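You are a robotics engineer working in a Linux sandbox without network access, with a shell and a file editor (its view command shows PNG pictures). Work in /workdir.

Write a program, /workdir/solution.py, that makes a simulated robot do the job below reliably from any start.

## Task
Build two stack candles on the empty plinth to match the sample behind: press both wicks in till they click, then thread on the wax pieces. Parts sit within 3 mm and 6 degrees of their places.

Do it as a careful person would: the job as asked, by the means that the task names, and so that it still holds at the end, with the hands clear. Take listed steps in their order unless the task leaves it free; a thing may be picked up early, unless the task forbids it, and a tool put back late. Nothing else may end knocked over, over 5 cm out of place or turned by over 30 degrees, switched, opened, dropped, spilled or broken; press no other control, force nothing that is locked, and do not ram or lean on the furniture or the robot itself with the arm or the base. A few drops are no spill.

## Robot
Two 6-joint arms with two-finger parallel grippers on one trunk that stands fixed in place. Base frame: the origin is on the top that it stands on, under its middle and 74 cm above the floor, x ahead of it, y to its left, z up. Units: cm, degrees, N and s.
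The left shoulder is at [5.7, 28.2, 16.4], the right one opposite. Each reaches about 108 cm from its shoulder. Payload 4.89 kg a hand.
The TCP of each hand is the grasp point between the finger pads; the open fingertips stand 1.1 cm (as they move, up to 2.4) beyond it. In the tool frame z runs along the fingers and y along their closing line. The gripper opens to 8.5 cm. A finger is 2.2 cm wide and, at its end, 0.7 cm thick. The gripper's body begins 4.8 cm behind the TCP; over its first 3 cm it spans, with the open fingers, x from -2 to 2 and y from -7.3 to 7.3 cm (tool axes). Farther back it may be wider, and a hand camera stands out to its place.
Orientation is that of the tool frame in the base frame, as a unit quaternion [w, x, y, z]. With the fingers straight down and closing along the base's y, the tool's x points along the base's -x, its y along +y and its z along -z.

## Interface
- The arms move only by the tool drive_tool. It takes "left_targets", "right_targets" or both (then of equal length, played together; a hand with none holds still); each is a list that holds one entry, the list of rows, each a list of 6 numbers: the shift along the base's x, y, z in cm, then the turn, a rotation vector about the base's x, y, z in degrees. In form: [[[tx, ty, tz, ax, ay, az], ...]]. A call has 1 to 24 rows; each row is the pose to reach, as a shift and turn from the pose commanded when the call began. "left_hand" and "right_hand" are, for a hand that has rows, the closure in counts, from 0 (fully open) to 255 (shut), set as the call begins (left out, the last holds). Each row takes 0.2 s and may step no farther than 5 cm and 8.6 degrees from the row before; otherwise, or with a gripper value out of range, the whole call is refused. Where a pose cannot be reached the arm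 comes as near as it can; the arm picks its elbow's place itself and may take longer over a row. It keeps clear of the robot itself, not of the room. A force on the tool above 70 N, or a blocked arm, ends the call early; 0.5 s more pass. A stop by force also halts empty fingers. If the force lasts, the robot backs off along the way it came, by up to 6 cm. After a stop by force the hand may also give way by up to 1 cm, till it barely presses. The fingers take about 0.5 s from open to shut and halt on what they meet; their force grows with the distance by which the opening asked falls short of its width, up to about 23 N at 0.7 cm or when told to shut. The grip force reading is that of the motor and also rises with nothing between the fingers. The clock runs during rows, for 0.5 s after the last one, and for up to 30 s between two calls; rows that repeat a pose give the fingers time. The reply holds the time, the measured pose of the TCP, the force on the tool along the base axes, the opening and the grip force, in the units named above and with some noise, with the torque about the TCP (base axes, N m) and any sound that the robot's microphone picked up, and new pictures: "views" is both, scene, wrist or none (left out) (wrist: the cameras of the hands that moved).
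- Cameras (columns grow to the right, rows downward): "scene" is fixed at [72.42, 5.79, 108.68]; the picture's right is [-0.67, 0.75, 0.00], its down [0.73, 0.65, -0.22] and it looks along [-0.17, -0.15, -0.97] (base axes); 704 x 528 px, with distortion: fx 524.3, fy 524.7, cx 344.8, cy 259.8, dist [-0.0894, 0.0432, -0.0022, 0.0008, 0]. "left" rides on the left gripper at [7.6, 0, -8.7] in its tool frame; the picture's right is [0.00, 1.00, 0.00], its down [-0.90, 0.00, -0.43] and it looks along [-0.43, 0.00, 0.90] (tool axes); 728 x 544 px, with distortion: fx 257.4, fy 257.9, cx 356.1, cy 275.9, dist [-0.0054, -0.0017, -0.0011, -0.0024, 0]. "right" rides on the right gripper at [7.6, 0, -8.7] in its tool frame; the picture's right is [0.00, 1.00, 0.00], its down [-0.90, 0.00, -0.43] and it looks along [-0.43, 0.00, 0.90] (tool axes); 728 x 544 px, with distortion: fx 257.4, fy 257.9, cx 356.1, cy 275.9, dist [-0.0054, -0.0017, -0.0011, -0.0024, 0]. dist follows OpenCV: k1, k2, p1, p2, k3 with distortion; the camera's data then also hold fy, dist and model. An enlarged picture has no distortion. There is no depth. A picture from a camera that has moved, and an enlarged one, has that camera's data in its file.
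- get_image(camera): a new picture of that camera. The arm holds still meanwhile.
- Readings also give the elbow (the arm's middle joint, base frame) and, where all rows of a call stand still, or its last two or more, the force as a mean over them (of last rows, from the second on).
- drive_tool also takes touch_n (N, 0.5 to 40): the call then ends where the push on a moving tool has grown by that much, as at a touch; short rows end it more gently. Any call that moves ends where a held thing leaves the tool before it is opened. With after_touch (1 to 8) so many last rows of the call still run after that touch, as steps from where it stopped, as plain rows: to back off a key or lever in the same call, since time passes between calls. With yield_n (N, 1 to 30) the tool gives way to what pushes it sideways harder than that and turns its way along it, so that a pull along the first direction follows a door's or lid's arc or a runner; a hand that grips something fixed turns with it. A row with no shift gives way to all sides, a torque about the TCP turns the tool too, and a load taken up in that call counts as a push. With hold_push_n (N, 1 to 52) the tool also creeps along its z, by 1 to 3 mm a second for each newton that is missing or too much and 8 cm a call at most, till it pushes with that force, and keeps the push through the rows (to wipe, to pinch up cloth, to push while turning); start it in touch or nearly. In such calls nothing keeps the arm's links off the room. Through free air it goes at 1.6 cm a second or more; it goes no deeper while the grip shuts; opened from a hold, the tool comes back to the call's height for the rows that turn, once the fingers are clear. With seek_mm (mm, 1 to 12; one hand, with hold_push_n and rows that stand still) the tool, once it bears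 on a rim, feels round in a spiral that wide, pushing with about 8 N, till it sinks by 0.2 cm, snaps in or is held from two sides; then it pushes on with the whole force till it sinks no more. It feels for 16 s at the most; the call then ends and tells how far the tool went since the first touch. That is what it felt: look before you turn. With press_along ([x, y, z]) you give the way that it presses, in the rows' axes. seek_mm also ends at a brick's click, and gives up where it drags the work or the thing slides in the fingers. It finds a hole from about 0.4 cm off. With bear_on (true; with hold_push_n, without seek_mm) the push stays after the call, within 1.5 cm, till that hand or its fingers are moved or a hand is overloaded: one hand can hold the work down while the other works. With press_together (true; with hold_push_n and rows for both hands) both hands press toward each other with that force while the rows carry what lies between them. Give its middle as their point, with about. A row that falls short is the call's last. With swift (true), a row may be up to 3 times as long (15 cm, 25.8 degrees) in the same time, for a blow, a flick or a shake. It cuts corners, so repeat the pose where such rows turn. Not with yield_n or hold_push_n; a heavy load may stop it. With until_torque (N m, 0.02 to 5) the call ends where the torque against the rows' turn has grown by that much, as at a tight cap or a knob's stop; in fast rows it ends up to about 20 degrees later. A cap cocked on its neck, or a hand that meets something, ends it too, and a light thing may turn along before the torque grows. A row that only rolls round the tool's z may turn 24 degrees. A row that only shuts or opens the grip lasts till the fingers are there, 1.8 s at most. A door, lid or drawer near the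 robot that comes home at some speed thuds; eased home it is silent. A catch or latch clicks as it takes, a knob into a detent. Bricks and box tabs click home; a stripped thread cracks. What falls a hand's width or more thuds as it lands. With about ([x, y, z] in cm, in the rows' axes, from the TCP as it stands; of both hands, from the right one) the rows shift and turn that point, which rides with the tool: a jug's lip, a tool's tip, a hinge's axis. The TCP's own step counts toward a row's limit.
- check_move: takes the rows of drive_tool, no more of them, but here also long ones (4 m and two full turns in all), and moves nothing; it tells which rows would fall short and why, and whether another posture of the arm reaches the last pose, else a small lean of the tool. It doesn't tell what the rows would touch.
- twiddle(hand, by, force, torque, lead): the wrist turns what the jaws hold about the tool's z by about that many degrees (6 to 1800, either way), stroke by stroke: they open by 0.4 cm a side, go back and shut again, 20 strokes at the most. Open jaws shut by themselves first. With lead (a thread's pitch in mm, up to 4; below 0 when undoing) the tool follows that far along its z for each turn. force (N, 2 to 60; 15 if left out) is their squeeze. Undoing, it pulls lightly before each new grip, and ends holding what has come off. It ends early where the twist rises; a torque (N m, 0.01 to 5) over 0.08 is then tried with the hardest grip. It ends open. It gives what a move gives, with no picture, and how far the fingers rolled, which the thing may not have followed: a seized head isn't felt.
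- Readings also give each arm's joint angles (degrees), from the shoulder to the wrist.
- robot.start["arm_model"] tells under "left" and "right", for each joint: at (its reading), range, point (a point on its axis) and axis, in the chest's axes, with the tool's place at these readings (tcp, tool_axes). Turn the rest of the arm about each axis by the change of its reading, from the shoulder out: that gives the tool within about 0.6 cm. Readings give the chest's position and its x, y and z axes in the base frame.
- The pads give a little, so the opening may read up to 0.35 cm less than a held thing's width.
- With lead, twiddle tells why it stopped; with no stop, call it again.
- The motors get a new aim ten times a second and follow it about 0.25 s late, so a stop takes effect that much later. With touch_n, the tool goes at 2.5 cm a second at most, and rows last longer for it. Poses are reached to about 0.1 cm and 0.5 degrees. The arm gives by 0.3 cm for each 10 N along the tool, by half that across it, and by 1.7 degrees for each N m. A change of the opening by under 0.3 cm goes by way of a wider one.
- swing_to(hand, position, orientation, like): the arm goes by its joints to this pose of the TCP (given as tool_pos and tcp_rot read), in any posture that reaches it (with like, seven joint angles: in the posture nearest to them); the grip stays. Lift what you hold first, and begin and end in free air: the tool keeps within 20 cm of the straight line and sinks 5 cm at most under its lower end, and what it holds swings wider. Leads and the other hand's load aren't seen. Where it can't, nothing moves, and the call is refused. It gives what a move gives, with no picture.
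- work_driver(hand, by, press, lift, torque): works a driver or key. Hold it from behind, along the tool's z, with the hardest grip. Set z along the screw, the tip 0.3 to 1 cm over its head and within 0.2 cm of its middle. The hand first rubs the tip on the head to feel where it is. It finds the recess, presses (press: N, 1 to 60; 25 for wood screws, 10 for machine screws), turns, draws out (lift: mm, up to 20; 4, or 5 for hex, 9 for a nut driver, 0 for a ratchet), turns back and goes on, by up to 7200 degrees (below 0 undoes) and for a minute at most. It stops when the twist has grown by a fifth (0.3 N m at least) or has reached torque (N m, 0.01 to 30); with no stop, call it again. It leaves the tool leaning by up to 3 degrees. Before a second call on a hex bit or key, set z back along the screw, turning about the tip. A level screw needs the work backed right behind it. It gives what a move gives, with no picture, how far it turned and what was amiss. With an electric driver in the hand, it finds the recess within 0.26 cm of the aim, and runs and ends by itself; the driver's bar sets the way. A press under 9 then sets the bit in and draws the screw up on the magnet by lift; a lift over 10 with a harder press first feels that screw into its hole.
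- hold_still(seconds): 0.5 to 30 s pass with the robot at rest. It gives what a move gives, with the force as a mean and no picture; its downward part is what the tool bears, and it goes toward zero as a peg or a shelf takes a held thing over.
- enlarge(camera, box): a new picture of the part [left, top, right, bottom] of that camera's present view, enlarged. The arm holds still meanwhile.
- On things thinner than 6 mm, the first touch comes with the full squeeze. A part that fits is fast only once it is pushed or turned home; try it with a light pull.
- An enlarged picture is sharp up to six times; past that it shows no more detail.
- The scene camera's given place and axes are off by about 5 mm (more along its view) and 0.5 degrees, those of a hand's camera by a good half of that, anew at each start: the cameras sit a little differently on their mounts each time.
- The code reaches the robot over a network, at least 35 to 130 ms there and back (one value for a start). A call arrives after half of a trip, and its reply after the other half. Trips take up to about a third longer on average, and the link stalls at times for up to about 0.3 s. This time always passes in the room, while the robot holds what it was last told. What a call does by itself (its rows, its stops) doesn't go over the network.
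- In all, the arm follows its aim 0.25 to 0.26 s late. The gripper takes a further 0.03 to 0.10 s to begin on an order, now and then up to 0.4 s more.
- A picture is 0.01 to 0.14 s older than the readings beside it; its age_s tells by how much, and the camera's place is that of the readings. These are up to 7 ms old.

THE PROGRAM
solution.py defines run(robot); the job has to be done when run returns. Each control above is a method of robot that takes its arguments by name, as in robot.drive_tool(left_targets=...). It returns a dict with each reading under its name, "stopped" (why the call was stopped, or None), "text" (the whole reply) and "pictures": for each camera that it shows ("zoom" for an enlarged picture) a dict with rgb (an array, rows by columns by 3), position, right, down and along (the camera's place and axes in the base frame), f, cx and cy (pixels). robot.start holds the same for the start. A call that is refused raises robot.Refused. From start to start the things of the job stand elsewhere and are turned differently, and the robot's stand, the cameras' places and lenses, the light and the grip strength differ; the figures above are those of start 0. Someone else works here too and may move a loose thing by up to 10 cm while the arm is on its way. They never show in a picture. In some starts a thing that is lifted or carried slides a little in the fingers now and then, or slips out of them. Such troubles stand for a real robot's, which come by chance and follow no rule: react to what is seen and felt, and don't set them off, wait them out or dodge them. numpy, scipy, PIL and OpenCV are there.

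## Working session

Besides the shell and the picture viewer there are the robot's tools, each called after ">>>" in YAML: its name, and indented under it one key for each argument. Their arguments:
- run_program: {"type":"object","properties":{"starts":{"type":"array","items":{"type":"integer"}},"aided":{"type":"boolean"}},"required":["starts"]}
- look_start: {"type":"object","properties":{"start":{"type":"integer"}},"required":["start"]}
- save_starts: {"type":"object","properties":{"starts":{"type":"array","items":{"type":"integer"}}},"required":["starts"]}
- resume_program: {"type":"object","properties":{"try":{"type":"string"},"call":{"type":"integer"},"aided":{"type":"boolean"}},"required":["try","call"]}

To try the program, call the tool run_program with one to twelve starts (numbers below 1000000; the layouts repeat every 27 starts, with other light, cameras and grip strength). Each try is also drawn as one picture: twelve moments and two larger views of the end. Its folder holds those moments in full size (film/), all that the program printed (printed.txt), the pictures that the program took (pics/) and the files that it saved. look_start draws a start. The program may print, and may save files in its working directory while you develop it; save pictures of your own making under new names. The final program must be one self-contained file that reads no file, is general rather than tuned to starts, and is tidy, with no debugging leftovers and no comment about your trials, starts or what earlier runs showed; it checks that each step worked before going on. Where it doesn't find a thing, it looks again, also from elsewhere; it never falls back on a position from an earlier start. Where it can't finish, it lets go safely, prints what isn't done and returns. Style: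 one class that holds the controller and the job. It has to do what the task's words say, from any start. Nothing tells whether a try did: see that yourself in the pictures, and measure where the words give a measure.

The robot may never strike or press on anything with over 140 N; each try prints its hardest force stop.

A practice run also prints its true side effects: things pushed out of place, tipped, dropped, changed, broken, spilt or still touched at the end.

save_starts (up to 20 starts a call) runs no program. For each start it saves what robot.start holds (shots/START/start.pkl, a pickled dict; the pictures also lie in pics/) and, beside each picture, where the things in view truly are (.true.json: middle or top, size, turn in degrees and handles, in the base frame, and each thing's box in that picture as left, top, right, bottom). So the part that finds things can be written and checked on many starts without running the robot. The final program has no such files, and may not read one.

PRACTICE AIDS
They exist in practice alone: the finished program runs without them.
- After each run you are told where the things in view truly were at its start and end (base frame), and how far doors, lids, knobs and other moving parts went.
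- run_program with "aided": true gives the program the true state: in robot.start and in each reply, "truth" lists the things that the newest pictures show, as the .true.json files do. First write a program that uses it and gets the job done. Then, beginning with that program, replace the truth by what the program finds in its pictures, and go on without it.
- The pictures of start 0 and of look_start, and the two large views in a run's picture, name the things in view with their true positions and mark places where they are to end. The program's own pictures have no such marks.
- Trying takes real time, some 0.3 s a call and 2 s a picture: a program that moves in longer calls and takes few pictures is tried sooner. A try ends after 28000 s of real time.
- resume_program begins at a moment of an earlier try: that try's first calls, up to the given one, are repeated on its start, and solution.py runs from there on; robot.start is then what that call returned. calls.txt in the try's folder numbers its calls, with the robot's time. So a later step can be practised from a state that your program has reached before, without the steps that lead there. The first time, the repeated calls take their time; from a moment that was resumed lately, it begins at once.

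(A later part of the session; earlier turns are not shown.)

>>> run_program:
  starts: [45,46,47,48,49,50,51,52,53]
  aided: true

```text
start 45: the program ran to its end; ended at 6 s after 3 calls; force stops 0; side effects: none; picture: runs/014_start45/film.png
truly, at the start (base frame, cm): candle plinth middle [35.3, -2.0, 1.0], turned 97.0 degrees; green wax disc middle [57.6, -26.9, 0.8], turned 82.0 degrees; pink wax ball middle [55.6, 35.3, 1.7], turned 90.0 degrees; yellow wax spindle middle [48.5, 22.8, 1.2], turned -98.0 degrees; purple wax drum middle [50.4, -3.6, 1.4], turned -92.0 degrees; orange wax cone middle [33.7, 40.5, 1.4], turned 107.0 degrees; cream wax dome middle [50.9, -11.3, 1.0], turned 26.0 degrees; orange wax drum middle [53.7, 45.6, 1.4], turned 89.0 degrees; pink wax spindle middle [48.2, -38.2, 1.2], turned -88.0 degrees; blue wax disc middle [38.0, 22.6, 0.8], turned -33.0 degrees; green wax cone middle [39.5, -30.1, 1.4], turned -167.0 degrees; yellow wax ball middle [46.7, 3.6, 1.7], turned -55.0 degrees; purple wax dome middle [45.5, 11.3, 1.0], turned -69.0 degrees; brass footed wick middle [29.8, -16.7, 9.1], turned 62.0 degrees; brass footed wick middle [27.8, 23.6, 9.1], turned 86.0 degrees
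truly, at the end (base frame, cm): candle plinth middle [35.3, -2.0, 1.0], turned 97.0 degrees; green wax disc middle [57.6, -26.9, 0.8], turned 82.0 degrees; pink wax ball middle [55.6, 35.3, 1.7], turned 90.0 degrees; yellow wax spindle middle [48.5, 22.8, 1.2], turned -98.0 degrees; purple wax drum middle [50.4, -3.6, 1.4], turned -92.0 degrees; orange wax cone middle [33.7, 40.5, 1.4], turned 107.0 degrees; cream wax dome middle [50.9, -11.3, 1.0], turned 26.0 degrees; orange wax drum middle [53.7, 45.6, 1.4], turned 89.0 degrees; pink wax spindle middle [48.2, -38.2, 1.2], turned -88.0 degrees; blue wax disc middle [38.0, 22.6, 0.8], turned -33.0 degrees; green wax cone middle [39.5, -30.1, 1.4], turned -167.0 degrees; yellow wax ball middle [46.7, 3.6, 1.7], turned -55.0 degrees; purple wax dome middle [45.5, 11.3, 1.0], turned -69.0 degrees; brass footed wick middle [29.8, -16.7, 9.1], turned 62.0 degrees; brass footed wick middle [27.8, 23.6, 9.1], turned 86.0 degrees

start 46: the program ran to its end; ended at 6 s after 3 calls; force stops 0; side effects: none; picture: runs/014_start46/film.png
truly, at the start (base frame, cm): candle plinth middle [37.4, 4.4, 1.0], turned 99.0 degrees; green wax disc middle [52.3, 15.1, 0.8], turned -128.0 degrees; pink wax ball middle [29.5, 48.5, 1.7], turned -139.0 degrees; yellow wax spindle middle [58.1, 1.1, 1.2], turned 65.0 degrees; purple wax drum middle [51.2, -9.2, 1.4], turned -98.0 degrees; orange wax cone middle [54.4, 31.2, 1.4], turned 137.0 degrees; cream wax dome middle [41.0, -30.8, 1.0], turned 59.0 degrees; orange wax drum middle [37.9, 21.5, 1.4], turned 20.0 degrees; pink wax spindle middle [34.0, -19.2, 1.2], turned -10.0 degrees; blue wax disc middle [40.2, 32.9, 0.8], turned 11.0 degrees; green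 wax cone middle [43.9, 5.7, 1.4], turned -46.0 degrees; yellow wax ball middle [51.9, -29.0, 1.7], turned 113.0 degrees; purple wax dome middle [25.5, 26.1, 1.0], turned -126.0 degrees; brass footed wick middle [46.4, -5.2, 9.1], turned 93.0 degrees; brass footed wick middle [31.7, 28.4, 9.1], turned 75.0 degrees; finished sample middle [27.4, 2.4, 12.2], turned 98.0 degrees
truly, at the end (base frame, cm): candle plinth middle [37.4, 4.4, 1.0], turned 99.0 degrees; green wax disc middle [52.3, 15.1, 0.8], turned -128.0 degrees; pink wax ball middle [29.5, 48.5, 1.7], turned -139.0 degrees; yellow wax spindle middle [58.1, 1.1, 1.2], turned 65.0 degrees; purple wax drum middle [51.2, -9.2, 1.4], turned -98.0 degrees; orange wax cone middle [54.4, 31.2, 1.4], turned 137.0 degrees; cream wax dome middle [41.0, -30.8, 1.0], turned 59.0 degrees; orange wax drum middle [37.9, 21.5, 1.4], turned 20.0 degrees; pink wax spindle middle [34.0, -19.2, 1.2], turned -10.0 degrees; blue wax disc middle [40.2, 32.9, 0.8], turned 11.0 degrees; green wax cone middle [43.9, 5.7, 1.4], turned -46.0 degrees; yellow wax ball middle [51.9, -29.0, 1.7], turned 113.0 degrees; purple wax dome middle [25.5, 26.1, 1.0], turned -126.0 degrees; brass footed wick middle [46.4, -5.2, 9.1], turned 93.0 degrees; brass footed wick middle [31.7, 28.4, 9.1], turned 75.0 degrees; finished sample middle [27.4, 2.4, 12.2], turned 98.0 degrees

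start 47: the program ran to its end; ended at 5 s after 3 calls; force stops 0; side effects: none; picture: runs/014_start47/film.png
truly, at the start (base frame, cm): candle plinth middle [36.5, -1.2, 1.0], turned 78.0 degrees; green wax disc middle [26.8, -34.6, 0.8], turned -15.0 degrees; pink wax ball middle [34.0, 30.6, 1.7], turned 140.0 degrees; yellow wax spindle middle [43.0, 32.5, 1.2], turned -24.0 degrees; purple wax drum middle [58.0, -34.3, 1.4], turned 97.0 degrees; orange wax cone middle [59.0, 14.2, 1.4], turned 47.0 degrees; cream wax dome middle [42.9, -31.0, 1.0], turned -65.0 degrees; orange wax drum middle [34.4, 20.2, 1.4], turned 2.0 degrees; pink wax spindle middle [55.5, -4.0, 1.2], turned 163.0 degrees; blue wax disc middle [56.4, 4.4, 0.8], turned -157.0 degrees; green wax cone middle [48.3, -19.6, 1.4], turned -149.0 degrees; yellow wax ball middle [55.6, -20.8, 1.7], turned -67.0 degrees; purple wax dome middle [50.9, 11.8, 1.0], turned -175.0 degrees; brass footed wick middle [24.3, -21.4, 9.1], turned 84.0 degrees; brass footed wick middle [42.3, 19.4, 9.1], turned 121.0 degrees; finished sample middle [16.5, 7.6, 12.2], turned 74.0 degrees
truly, at the end (base frame, cm): candle plinth middle [36.5, -1.2, 1.0], turned 78.0 degrees; green wax disc middle [26.8, -34.6, 0.8], turned -15.0 degrees; pink wax ball middle [34.0, 30.6, 1.7], turned 140.0 degrees; yellow wax spindle middle [43.0, 32.5, 1.2], turned -24.0 degrees; purple wax drum middle [58.0, -34.3, 1.4], turned 97.0 degrees; orange wax cone middle [59.0, 14.2, 1.4], turned 47.0 degrees; cream wax dome middle [42.9, -31.0, 1.0], turned -65.0 degrees; orange wax drum middle [34.4, 20.2, 1.4], turned 2.0 degrees; pink wax spindle middle [55.5, -4.0, 1.2], turned 163.0 degrees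; blue wax disc middle [56.4, 4.4, 0.8], turned -157.0 degrees; green wax cone middle [48.3, -19.6, 1.4], turned -149.0 degrees; yellow wax ball middle [55.6, -20.8, 1.7], turned -67.0 degrees; purple wax dome middle [50.9, 11.8, 1.0], turned -175.0 degrees; brass footed wick middle [24.3, -21.4, 9.1], turned 84.0 degrees; brass footed wick middle [42.3, 19.4, 9.1], turned 121.0 degrees

start 48: the program ran to its end; ended at 6 s after 3 calls; force stops 0; side effects: none; picture: runs/014_start48/film.png
truly, at the start (base frame, cm): candle plinth middle [39.4, 0.7, 1.0], turned 169.0 degrees; green wax disc middle [39.7, -18.0, 0.8], turned 78.0 degrees; pink wax ball middle [34.3, 22.8, 1.7], turned -3.0 degrees; yellow wax spindle middle [54.3, 14.3, 1.2], turned 179.0 degrees; purple wax drum middle [57.9, -37.2, 1.4], turned -13.0 degrees; orange wax cone middle [57.1, -5.8, 1.4], turned -49.0 degrees; cream wax dome middle [40.6, -27.8, 1.0], turned 111.0 degrees; orange wax drum middle [22.9, 16.3, 1.4], turned 5.0 degrees; pink wax spindle middle [49.2, -20.7, 1.2], turned -72.0 degrees; blue wax disc middle [58.0, 4.9, 0.8], turned 54.0 degrees; green wax cone middle [32.7, -13.0, 1.4], turned -94.0 degrees; yellow wax ball middle [57.2, -44.5, 1.7], turned -58.0 degrees; purple wax dome middle [46.7, -27.2, 1.0], turned 0.0 degrees; brass footed wick middle [26.5, -20.7, 9.1], turned -54.0 degrees; brass footed wick middle [34.2, 11.4, 9.1], turned 84.0 degrees
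truly, at the end (base frame, cm): candle plinth middle [39.4, 0.7, 1.0], turned 169.0 degrees; green wax disc middle [39.7, -18.0, 0.8], turned 78.0 degrees; pink wax ball middle [34.3, 22.8, 1.7], turned -3.0 degrees; yellow wax spindle middle [54.3, 14.3, 1.2], turned 179.0 degrees; purple wax drum middle [57.9, -37.2, 1.4], turned -13.0 degrees; orange wax cone middle [57.1, -5.8, 1.4], turned -49.0 degrees; cream wax dome middle [40.6, -27.8, 1.0], turned 111.0 degrees; orange wax drum middle [22.9, 16.3, 1.4], turned 5.0 degrees; pink wax spindle middle [49.2, -20.7, 1.2], turned -72.0 degrees; blue wax disc middle [58.0, 4.9, 0.8], turned 54.0 degrees; green wax cone middle [32.7, -13.0, 1.4], turned -94.0 degrees; yellow wax ball middle [57.2, -44.5, 1.7], turned -58.0 degrees; purple wax dome middle [46.7, -27.2, 1.0], turned 0.0 degrees; brass footed wick middle [26.5, -20.7, 9.1], turned -54.0 degrees; brass footed wick middle [34.2, 11.4, 9.1], turned 84.0 degrees

start 49: the program ran to its end; ended at 7 s after 3 calls; force stops 0; side effects: none; picture: runs/014_start49/film.png
truly, at the start (base frame, cm): candle plinth middle [15.4, 11.6, 1.0], turned 44.0 degrees; green wax disc middle [36.2, -3.3, 0.8], turned 66.0 degrees; pink wax ball middle [41.5, 9.6, 1.7], turned 159.0 degrees; yellow wax spindle middle [63.0, 18.2, 1.2], turned -98.0 degrees; purple wax drum middle [15.0, -8.5, 1.4], turned 101.0 degrees; orange wax cone middle [56.0, 31.9, 1.4], turned -77.0 degrees; cream wax dome middle [30.8, 1.9, 1.0], turned -16.0 degrees; orange wax drum middle [28.1, 19.2, 1.4], turned -46.0 degrees; pink wax spindle middle [23.2, -12.9, 1.2], turned 165.0 degrees; blue wax disc middle [48.6, 25.5, 0.8], turned -40.0 degrees; green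 wax cone middle [25.4, 6.6, 1.4], turned 98.0 degrees; yellow wax ball middle [18.1, -28.7, 1.7], turned -178.0 degrees; purple wax dome middle [35.5, 15.5, 1.0], turned 5.0 degrees; brass footed wick middle [19.6, -1.7, 9.1], turned 41.0 degrees; brass footed wick middle [38.1, 23.9, 9.1], turned 47.0 degrees
truly, at the end (base frame, cm): candle plinth middle [15.4, 11.6, 1.0], turned 44.0 degrees; green wax disc middle [36.2, -3.3, 0.8], turned 66.0 degrees; pink wax ball middle [41.5, 9.6, 1.7], turned 159.0 degrees; yellow wax spindle middle [63.0, 18.2, 1.2], turned -98.0 degrees; purple wax drum middle [15.0, -8.5, 1.4], turned 101.0 degrees; orange wax cone middle [56.0, 31.9, 1.4], turned -77.0 degrees; cream wax dome middle [30.8, 1.9, 1.0], turned -16.0 degrees; orange wax drum middle [28.1, 19.2, 1.4], turned -46.0 degrees; pink wax spindle middle [23.2, -12.9, 1.2], turned 165.0 degrees; blue wax disc middle [48.6, 25.5, 0.8], turned -40.0 degrees; green wax cone middle [25.4, 6.6, 1.4], turned 98.0 degrees; yellow wax ball middle [18.1, -28.7, 1.7], turned -178.0 degrees; purple wax dome middle [35.5, 15.5, 1.0], turned 5.0 degrees; brass footed wick middle [19.6, -1.7, 9.1], turned 41.0 degrees; brass footed wick middle [38.1, 23.9, 9.1], turned 47.0 degrees

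start 50: the program ran to its end; ended at 5 s after 3 calls; force stops 0; side effects: none; picture: runs/014_start50/film.png
truly, at the start (base frame, cm): candle plinth middle [21.3, -14.7, 1.0], turned 134.0 degrees; green wax disc middle [27.6, -2.3, 0.8], turned -100.0 degrees; pink wax ball middle [10.4, 5.6, 1.7], turned -131.0 degrees; yellow wax spindle middle [40.7, 0.4, 1.2], turned -70.0 degrees; purple wax drum middle [57.0, -22.0, 1.4], turned 14.0 degrees; orange wax cone middle [31.6, 5.9, 1.4], turned -20.0 degrees; cream wax dome middle [51.6, -9.8, 1.0], turned 82.0 degrees; orange wax drum middle [1.6, 20.5, 1.4], turned 84.0 degrees; pink wax spindle middle [49.9, -36.0, 1.2], turned 62.0 degrees; blue wax disc middle [13.7, 24.6, 0.8], turned 49.0 degrees; green wax cone middle [68.0, -25.9, 1.4], turned 118.0 degrees; yellow wax ball middle [43.8, -24.2, 1.7], turned -58.0 degrees; purple wax dome middle [20.9, 2.9, 1.0], turned -26.0 degrees; brass footed wick middle [33.6, -11.0, 9.1], turned 100.0 degrees; brass footed wick middle [14.0, -1.2, 9.1], turned -167.0 degrees
truly, at the end (base frame, cm): candle plinth middle [21.3, -14.7, 1.0], turned 134.0 degrees; green wax disc middle [27.6, -2.3, 0.8], turned -100.0 degrees; pink wax ball middle [10.4, 5.6, 1.7], turned -131.0 degrees; yellow wax spindle middle [40.7, 0.4, 1.2], turned -70.0 degrees; purple wax drum middle [57.0, -22.0, 1.4], turned 14.0 degrees; orange wax cone middle [31.6, 5.9, 1.4], turned -20.0 degrees; cream wax dome middle [51.6, -9.8, 1.0], turned 82.0 degrees; orange wax drum middle [1.6, 20.5, 1.4], turned 84.0 degrees; pink wax spindle middle [49.9, -36.0, 1.2], turned 62.0 degrees; blue wax disc middle [13.7, 24.6, 0.8], turned 49.0 degrees; green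 wax cone middle [68.0, -25.9, 1.4], turned 118.0 degrees; yellow wax ball middle [43.8, -24.2, 1.7], turned -58.0 degrees; purple wax dome middle [20.9, 2.9, 1.0], turned -26.0 degrees; brass footed wick middle [33.6, -11.0, 9.1], turned 100.0 degrees; brass footed wick middle [14.0, -1.2, 9.1], turned -167.0 degrees

start 51: the program ran to its end; ended at 6 s after 3 calls; force stops 0; side effects: none; picture: runs/014_start51/film.png
truly, at the start (base frame, cm): candle plinth middle [30.3, -7.9, 1.0], turned 96.0 degrees; green wax disc middle [53.0, 2.1, 0.8], turned -5.0 degrees; pink wax ball middle [40.2, 23.8, 1.7], turned -36.0 degrees; yellow wax spindle middle [55.0, 15.8, 1.2], turned 61.0 degrees; purple wax drum middle [51.8, -7.7, 1.4], turned 18.0 degrees; orange wax cone middle [43.4, 14.3, 1.4], turned -6.0 degrees; cream wax dome middle [42.5, -51.9, 1.0], turned -74.0 degrees; orange wax drum middle [33.1, 20.2, 1.4], turned 147.0 degrees; pink wax spindle middle [56.1, -38.7, 1.2], turned 155.0 degrees; blue wax disc middle [30.1, 33.9, 0.8], turned -125.0 degrees; green wax cone middle [31.1, -24.6, 1.4], turned 171.0 degrees; yellow wax ball middle [52.4, -24.5, 1.7], turned 109.0 degrees; purple wax dome middle [41.8, -26.6, 1.0], turned 78.0 degrees; brass footed wick middle [29.9, -32.9, 9.1], turned 68.0 degrees; brass footed wick middle [44.6, 5.5, 9.1], turned 100.0 degrees
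truly, at the end (base frame, cm): candle plinth middle [30.3, -7.9, 1.0], turned 96.0 degrees; green wax disc middle [53.0, 2.1, 0.8], turned -5.0 degrees; pink wax ball middle [40.2, 23.8, 1.7], turned -36.0 degrees; yellow wax spindle middle [55.0, 15.8, 1.2], turned 61.0 degrees; purple wax drum middle [51.8, -7.7, 1.4], turned 18.0 degrees; orange wax cone middle [43.4, 14.3, 1.4], turned -6.0 degrees; cream wax dome middle [42.5, -51.9, 1.0], turned -74.0 degrees; orange wax drum middle [33.1, 20.2, 1.4], turned 147.0 degrees; pink wax spindle middle [56.1, -38.7, 1.2], turned 155.0 degrees; blue wax disc middle [30.1, 33.9, 0.8], turned -125.0 degrees; green wax cone middle [31.1, -24.6, 1.4], turned 171.0 degrees; yellow wax ball middle [52.4, -24.5, 1.7], turned 109.0 degrees; purple wax dome middle [41.8, -26.6, 1.0], turned 78.0 degrees; brass footed wick middle [29.9, -32.9, 9.1], turned 68.0 degrees; brass footed wick middle [44.6, 5.5, 9.1], turned 100.0 degrees; finished sample middle [20.1, 20.7, 12.2], turned 92.0 degrees

start 52: the program ran to its end; ended at 6 s after 3 calls; force stops 0; side effects: none; picture: runs/014_start52/film.png
truly, at the start (base frame, cm): candle plinth middle [30.6, 13.3, 1.0], turned 82.0 degrees; green wax disc middle [57.3, -8.3, 0.8], turned -9.0 degrees; pink wax ball middle [35.2, 51.5, 1.7], turned 45.0 degrees; yellow wax spindle middle [28.5, 41.1, 1.2], turned -69.0 degrees; purple wax drum middle [46.6, -29.0, 1.4], turned -169.0 degrees; orange wax cone middle [46.0, 13.9, 1.4], turned -42.0 degrees; cream wax dome middle [24.8, -9.5, 1.0], turned -1.0 degrees; orange wax drum middle [58.6, 29.2, 1.4], turned 40.0 degrees; pink wax spindle middle [61.2, -21.2, 1.2], turned 8.0 degrees;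 blue wax disc middle [51.3, 22.6, 0.8], turned -91.0 degrees; green wax cone middle [53.8, -29.5, 1.4], turned 172.0 degrees; yellow wax ball middle [42.8, -12.7, 1.7], turned -118.0 degrees; purple wax dome middle [54.9, 14.2, 1.0], turned 146.0 degrees; brass footed wick middle [44.4, -5.0, 9.1], turned 59.0 degrees; brass footed wick middle [34.8, 32.1, 9.1], turned -118.0 degrees; finished sample middle [15.7, 20.5, 12.2], turned 70.0 degrees
truly, at the end (base frame, cm): candle plinth middle [30.6, 13.3, 1.0], turned 82.0 degrees; green wax disc middle [57.3, -8.3, 0.8], turned -9.0 degrees; pink wax ball middle [35.2, 51.5, 1.7], turned 45.0 degrees; yellow wax spindle middle [28.5, 41.1, 1.2], turned -69.0 degrees; purple wax drum middle [46.6, -29.0, 1.4], turned -169.0 degrees; orange wax cone middle [46.0, 13.9, 1.4], turned -42.0 degrees; cream wax dome middle [24.8, -9.5, 1.0], turned -1.0 degrees; orange wax drum middle [58.6, 29.2, 1.4], turned 40.0 degrees; pink wax spindle middle [61.2, -21.2, 1.2], turned 8.0 degrees; blue wax disc middle [51.3, 22.6, 0.8], turned -91.0 degrees; green wax cone middle [53.8, -29.5, 1.4], turned 172.0 degrees; yellow wax ball middle [42.8, -12.7, 1.7], turned -118.0 degrees; purple wax dome middle [54.9, 14.2, 1.0], turned 146.0 degrees; brass footed wick middle [44.4, -5.0, 9.1], turned 59.0 degrees; brass footed wick middle [34.8, 32.1, 9.1], turned -118.0 degrees

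start 53: the program ran to its end; ended at 6 s after 3 calls; force stops 0; side effects: none; picture: runs/014_start53/film.png
truly, at the start (base frame, cm): candle plinth middle [27.7, -14.3, 1.0], turned 106.0 degrees; green wax disc middle [39.1, -35.0, 0.8], turned 39.0 degrees; pink wax ball middle [40.6, -8.7, 1.7], turned 6.0 degrees; yellow wax spindle middle [46.9, 2.6, 1.2], turned 152.0 degrees; purple wax drum middle [29.7, -38.2, 1.4], turned 53.0 degrees; orange wax cone middle [44.1, 34.5, 1.4], turned -60.0 degrees; cream wax dome middle [47.1, -27.5, 1.0], turned 150.0 degrees; orange wax drum middle [31.2, 11.7, 1.4], turned 162.0 degrees; pink wax spindle middle [35.9, -55.1, 1.2], turned -108.0 degrees; blue wax disc middle [33.4, 24.3, 0.8], turned 180.0 degrees; green wax cone middle [37.8, 3.9, 1.4], turned 50.0 degrees; yellow wax ball middle [46.2, -19.7, 1.7], turned -19.0 degrees; purple wax dome middle [40.5, 12.2, 1.0], turned 16.0 degrees; brass footed wick middle [21.4, -36.5, 9.1], turned 65.0 degrees; brass footed wick middle [20.6, 4.0, 9.1], turned -5.0 degrees
truly, at the end (base frame, cm): candle plinth middle [27.7, -14.3, 1.0], turned 106.0 degrees; green wax disc middle [39.1, -35.0, 0.8], turned 39.0 degrees; pink wax ball middle [40.6, -8.7, 1.7], turned 6.0 degrees; yellow wax spindle middle [46.9, 2.6, 1.2], turned 152.0 degrees; purple wax drum middle [29.7, -38.2, 1.4], turned 53.0 degrees; orange wax cone middle [44.1, 34.5, 1.4], turned -60.0 degrees; cream wax dome middle [47.1, -27.5, 1.0], turned 150.0 degrees; orange wax drum middle [31.2, 11.7, 1.4], turned 162.0 degrees; pink wax spindle middle [35.9, -55.1, 1.2], turned -108.0 degrees; blue wax disc middle [33.4, 24.3, 0.8], turned 180.0 degrees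; green wax cone middle [37.8, 3.9, 1.4], turned 50.0 degrees; yellow wax ball middle [46.2, -19.7, 1.7], turned -19.0 degrees; purple wax dome middle [40.5, 12.2, 1.0], turned 16.0 degrees; brass footed wick middle [21.4, -36.5, 9.1], turned 65.0 degrees; brass footed wick middle [20.6, 4.0, 9.1], turned -5.0 degrees
```

```bash
cd /workdir && cat > data.py <<'EOF'
import glob,pickle,numpy as np,cv2
def survey(s):
    f=glob.glob(f'/workdir/runs/01[234]_start{s}/survey.pkl')[0]
    return pickle.load(open(f,'rb'))
def tile(ims,cols,out,scale=1):
    ims=[cv2.resize(i,None,fx=scale,fy=scale,interpolation=cv2.INTER_AREA if scale<1 else cv2.INTER_CUBIC) for i in ims]
    h=max(i.shape[0] for i in ims); w=max(i.shape[1] for i in ims); rows=(len(ims)+cols-1)//cols
    M=np.zeros((rows*h,cols*w,3),np.uint8)
    for k,i in enumerate(ims): M[k//cols*h:k//cols*h+i.shape[0],k%cols*w:k%cols*w+i.shape[1]]=i
    cv2.imwrite(out,M[...,::-1])
EOF
python3 -c "
from data import *
ims=[]
for s in (30,32,38,39,41,43,46,48,49,50,52,53):
    v,T=survey(s); i=v[5][1]['rgb'][:400].copy(); cv2.putText(i,str(s),(5,25),0,0.9,(255,255,0),2); ims.append(i)
tile(ims,3,'pics/a.png',0.8)
"
```

```text
(no output)
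```

View /workdir/pics/a.png

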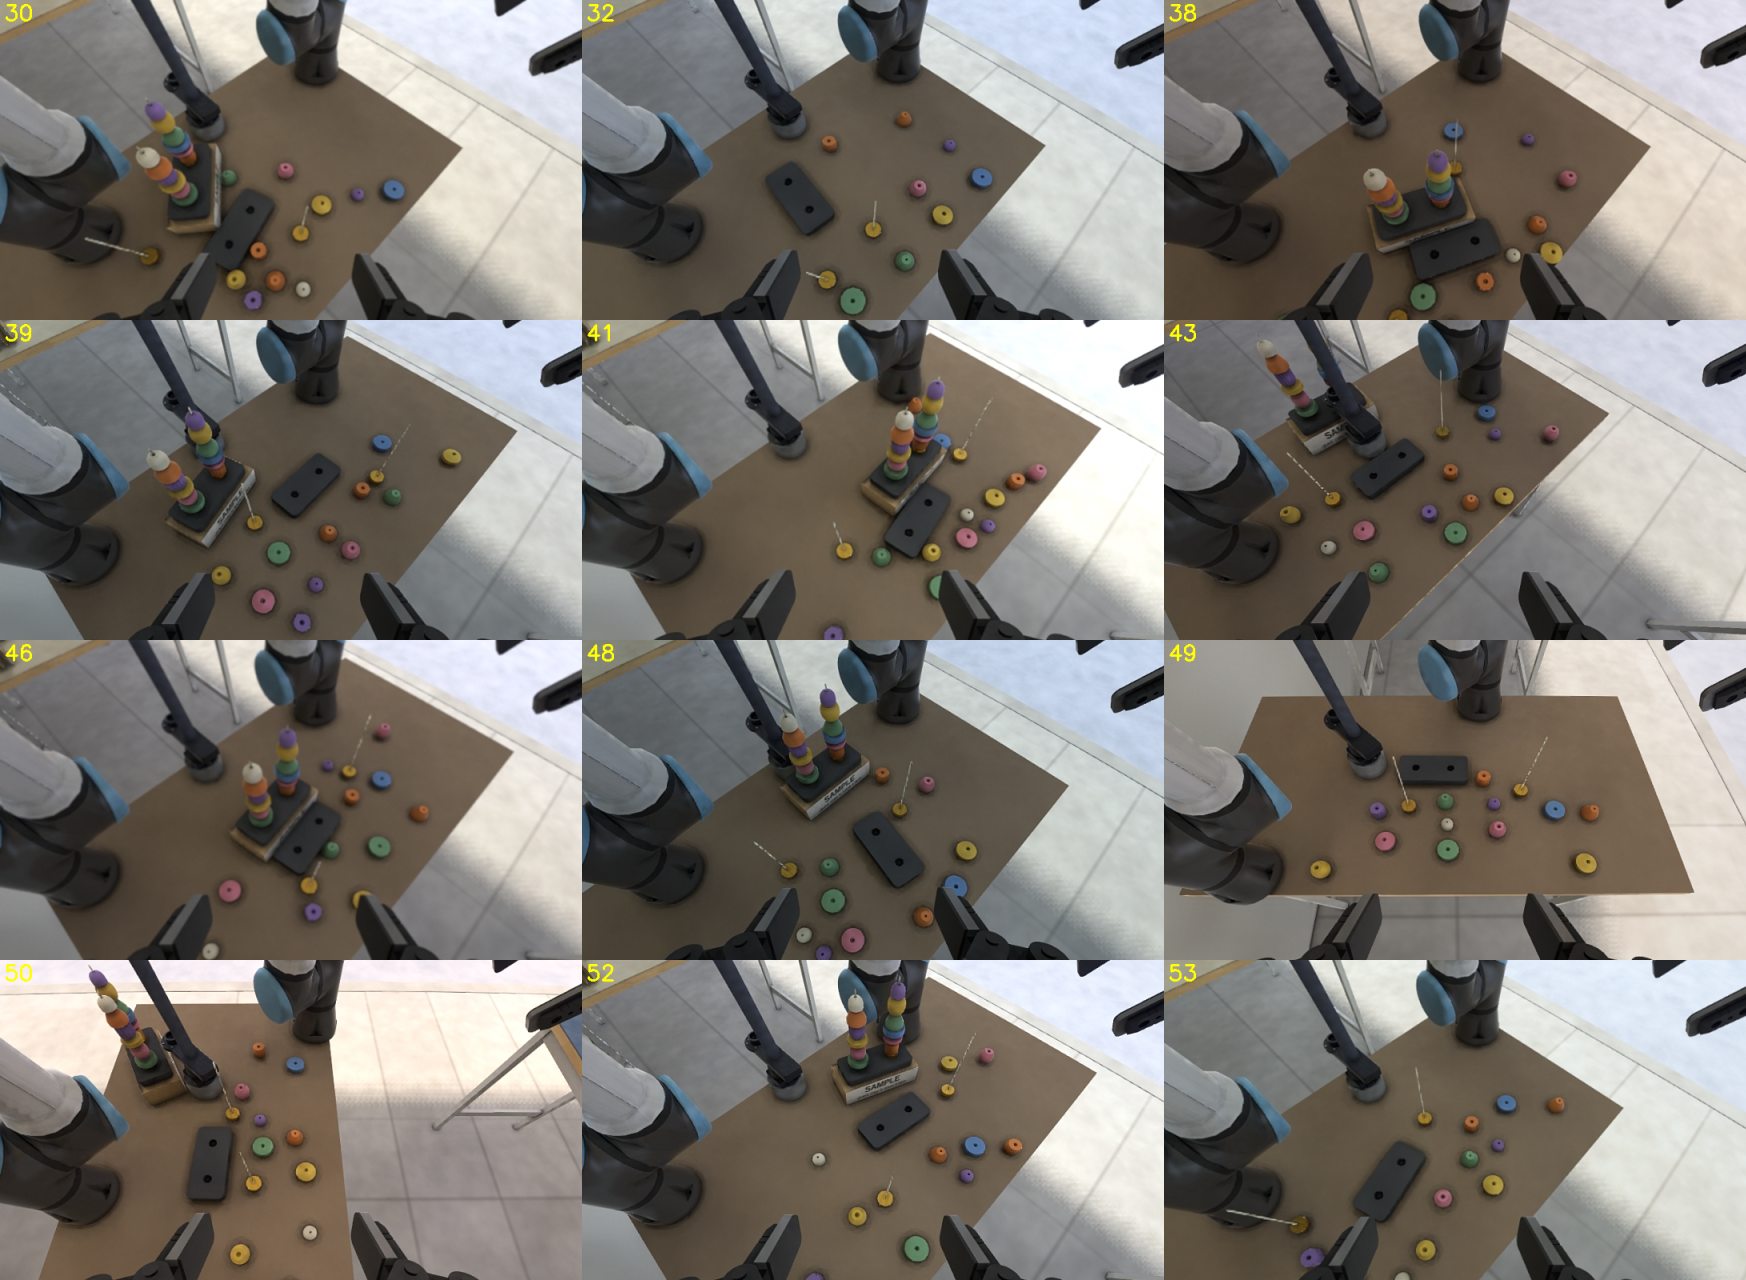

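```bash
cd /workdir && cat runs/007_start0/pics/042_zoom.json; echo; cat runs/007_start0/pics/055_right.json; echo; cat > col2.py <<'EOF'
from data import *
import collections
def proj(p,X):
    d=np.asarray(X,float)-p['position']; c=np.stack([d@p['right'],d@p['down'],d@p['along']],-1)
    K=np.array([[p['f'],0,p['cx']],[0,p['fy'],p['cy']],[0,0,1]])
    return cv2.projectPoints(c.reshape(-1,3),np.zeros(3),np.zeros(3),K,p['dist'])[0].reshape(-1,2)
D=collections.defaultdict(list); W=[]
a=np.linspace(0,6.28,16); ring=np.stack([np.cos(a),np.sin(a),0*a],1)
for s in range(27,54):
    V,T=survey(s); row=[]
    for h,p in V:
        L=np.log(p['rgb'].astype(np.float32)+3); F=np.dstack([L[...,0]-L[...,1],L[...,2]-L[...,1],L.mean(2)])
        m=(abs(F[...,0]-.19)<.14)&(abs(F[...,1]+.24)<.15)&(abs(F[...,2]-4.55)<.55)
        tab=np.median(F[m],0); row.append(tab); F=F-tab
        for t in T:
            if 'sample' in t['name']: continue
            c=np.array(t['centre']); n=t['name'].split()[0]; r=t['size'][1]/2*.55
            if 'wick' in t['name']: c[2]=1.7
            if 'plinth' in t['name']: c[2]=2
            uv=proj(p,np.vstack([c+ring*r,c+ring*r*1.3])).round().astype(int)
            if (uv[:,0]>=0).all() and (uv[:,0]<728).all() and (uv[:,1]>=0).all() and (uv[:,1]<300).all(): D[n].append(F[uv[:,1],uv[:,0]])
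        D['all'].append(F[::23,::23].reshape(-1,3))
    if s<33: print(s,np.round(row,2).tolist())
im=np.full((900,1500,3),255,np.uint8)
col=dict(all=(150,150,150),pink=(255,100,180),orange=(255,120,0),cream=(0,0,0),blue=(0,100,255),green=(0,180,0),yellow=(220,220,0),purple=(130,0,200),brass=(120,80,0),candle=(0,200,200))
for n in col:
    v=np.concatenate(D[n]); q=lambda x:np.percentile(x,[10,50,90]).round(2)
    print(n,len(v),q(v[:,0]),q(v[:,1]),q(v[:,2]))
    for x,y,l in v[::1 if n!='all' else 4]:
        cv2.circle(im,(int(375+x*400),int(400-y*350)),1,col[n],-1)
        if n in('all','cream','candle'): cv2.circle(im,(int(1100+l*200),int(400-y*350)),1,col[n],-1)
cv2.imwrite('pics/a.png',im[...,::-1])
EOF
python3 col2.py
```

```text
{"position": [40.12, -23.47, 34.56], "right": [0.1728, 0.985, 0.0031], "down": [0.8947, -0.1556, -0.4187], "along": [-0.4119, 0.075, -0.9082], "f": 1032.3, "cx": 346.9, "cy": 103.7, "age_s": 0.082}
{"position": [34.31, -10.77, 38.72], "right": [0.004, 1.0, -0.0007], "down": [0.9127, -0.0039, -0.4086], "along": [-0.4086, 0.001, -0.9127], "f": 257.4, "cx": 356.1, "cy": 275.9, "fy": 257.9, "dist": [-0.0054, -0.0017, -0.0011, -0.0024, 0], "model": "radial", "age_s": 0.08}
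27 [[0.1599999964237213, -0.18000000715255737, 4.46999979019165], [0.18000000715255737, -0.2199999988079071, 4.539999961853027], [0.1599999964237213, -0.1899999976158142, 4.440000057220459], [0.18000000715255737, -0.20999999344348907, 4.489999771118164], [0.1599999964237213, -0.1899999976158142, 4.449999809265137], [0.18000000715255737, -0.20999999344348907, 4.28000020980835]]
28 [[0.12999999523162842, -0.17000000178813934, 4.570000171661377], [0.15000000596046448, -0.20999999344348907, 4.409999847412109], [0.12999999523162842, -0.18000000715255737, 4.570000171661377], [0.15000000596046448, -0.20999999344348907, 4.519999980926514], [0.12999999523162842, -0.18000000715255737, 4.480000019073486], [0.15000000596046448, -0.20000000298023224, 4.449999809265137]]
29 [[0.15000000596046448, -0.1899999976158142, 4.449999809265137], [0.12999999523162842, -0.1899999976158142, 4.519999980926514], [0.15000000596046448, -0.20000000298023224, 4.369999885559082], [0.12999999523162842, -0.18000000715255737, 4.510000228881836], [0.15000000596046448, -0.20000000298023224, 4.349999904632568], [0.12999999523162842, -0.17000000178813934, 4.409999847412109]]
30 [[0.23999999463558197, -0.23999999463558197, 4.420000076293945], [0.15000000596046448, -0.2199999988079071, 4.699999809265137], [0.23999999463558197, -0.25, 4.349999904632568], [0.15000000596046448, -0.2199999988079071, 4.699999809265137], [0.23999999463558197, -0.25, 4.369999885559082], [0.15000000596046448, -0.2199999988079071, 4.46999979019165]]
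31 [[0.14000000059604645, -0.17000000178813934, 4.440000057220459], [0.12999999523162842, -0.1899999976158142, 4.559999942779541], [0.14000000059604645, -0.18000000715255737, 4.400000095367432], [0.12999999523162842, -0.1899999976158142, 4.460000038146973], [0.14000000059604645, -0.1899999976158142, 4.389999866485596], [0.12999999523162842, -0.18000000715255737, 4.300000190734863]]
32 [[0.10000000149011612, -0.15000000596046448, 4.440000057220459], [0.10000000149011612, -0.17000000178813934, 4.630000114440918], [0.10000000149011612, -0.1599999964237213, 4.409999847412109], [0.10000000149011612, -0.17000000178813934, 4.559999942779541], [0.10000000149011612, -0.1599999964237213, 4.440000057220459], [0.10000000149011612, -0.1599999964237213, 4.420000076293945]]
all 124416 [-0.16 -0.12  0.01] [-0.02  0.16  0.22] [-1.01  0.04  0.9 ]
pink 6080 [0.3  0.33 0.37] [0.27 0.31 0.34] [-0.03  0.26  0.37]
orange 6176 [0.29 0.35 0.4 ] [-0.51 -0.38 -0.26] [-0.41 -0.05  0.17]
cream 3040 [-0.12 -0.11 -0.09] [0.05 0.08 0.11] [0.3  0.52 0.61]
blue 3008 [-0.46 -0.44 -0.41] [0.47 0.49 0.51] [0.04 0.23 0.31]
green 5920 [-0.47 -0.45 -0.4 ] [-0.12 -0.09 -0.06] [-0.19  0.07  0.2 ]
yellow 6080 [0.   0.02 0.05] [-0.71 -0.62 -0.53] [-0.05  0.2   0.33]
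purple 6304 [0.04 0.06 0.1 ] [0.56 0.61 0.65] [-0.22  0.11  0.24]
brass 6944 [0.04 0.1  0.14] [-0.82 -0.7  -0.37] [-0.33 -0.01  0.22]
candle 3648 [-0.19 -0.17 -0.15] [0.21 0.23 0.25] [-0.55 -0.48 -0.41]
```

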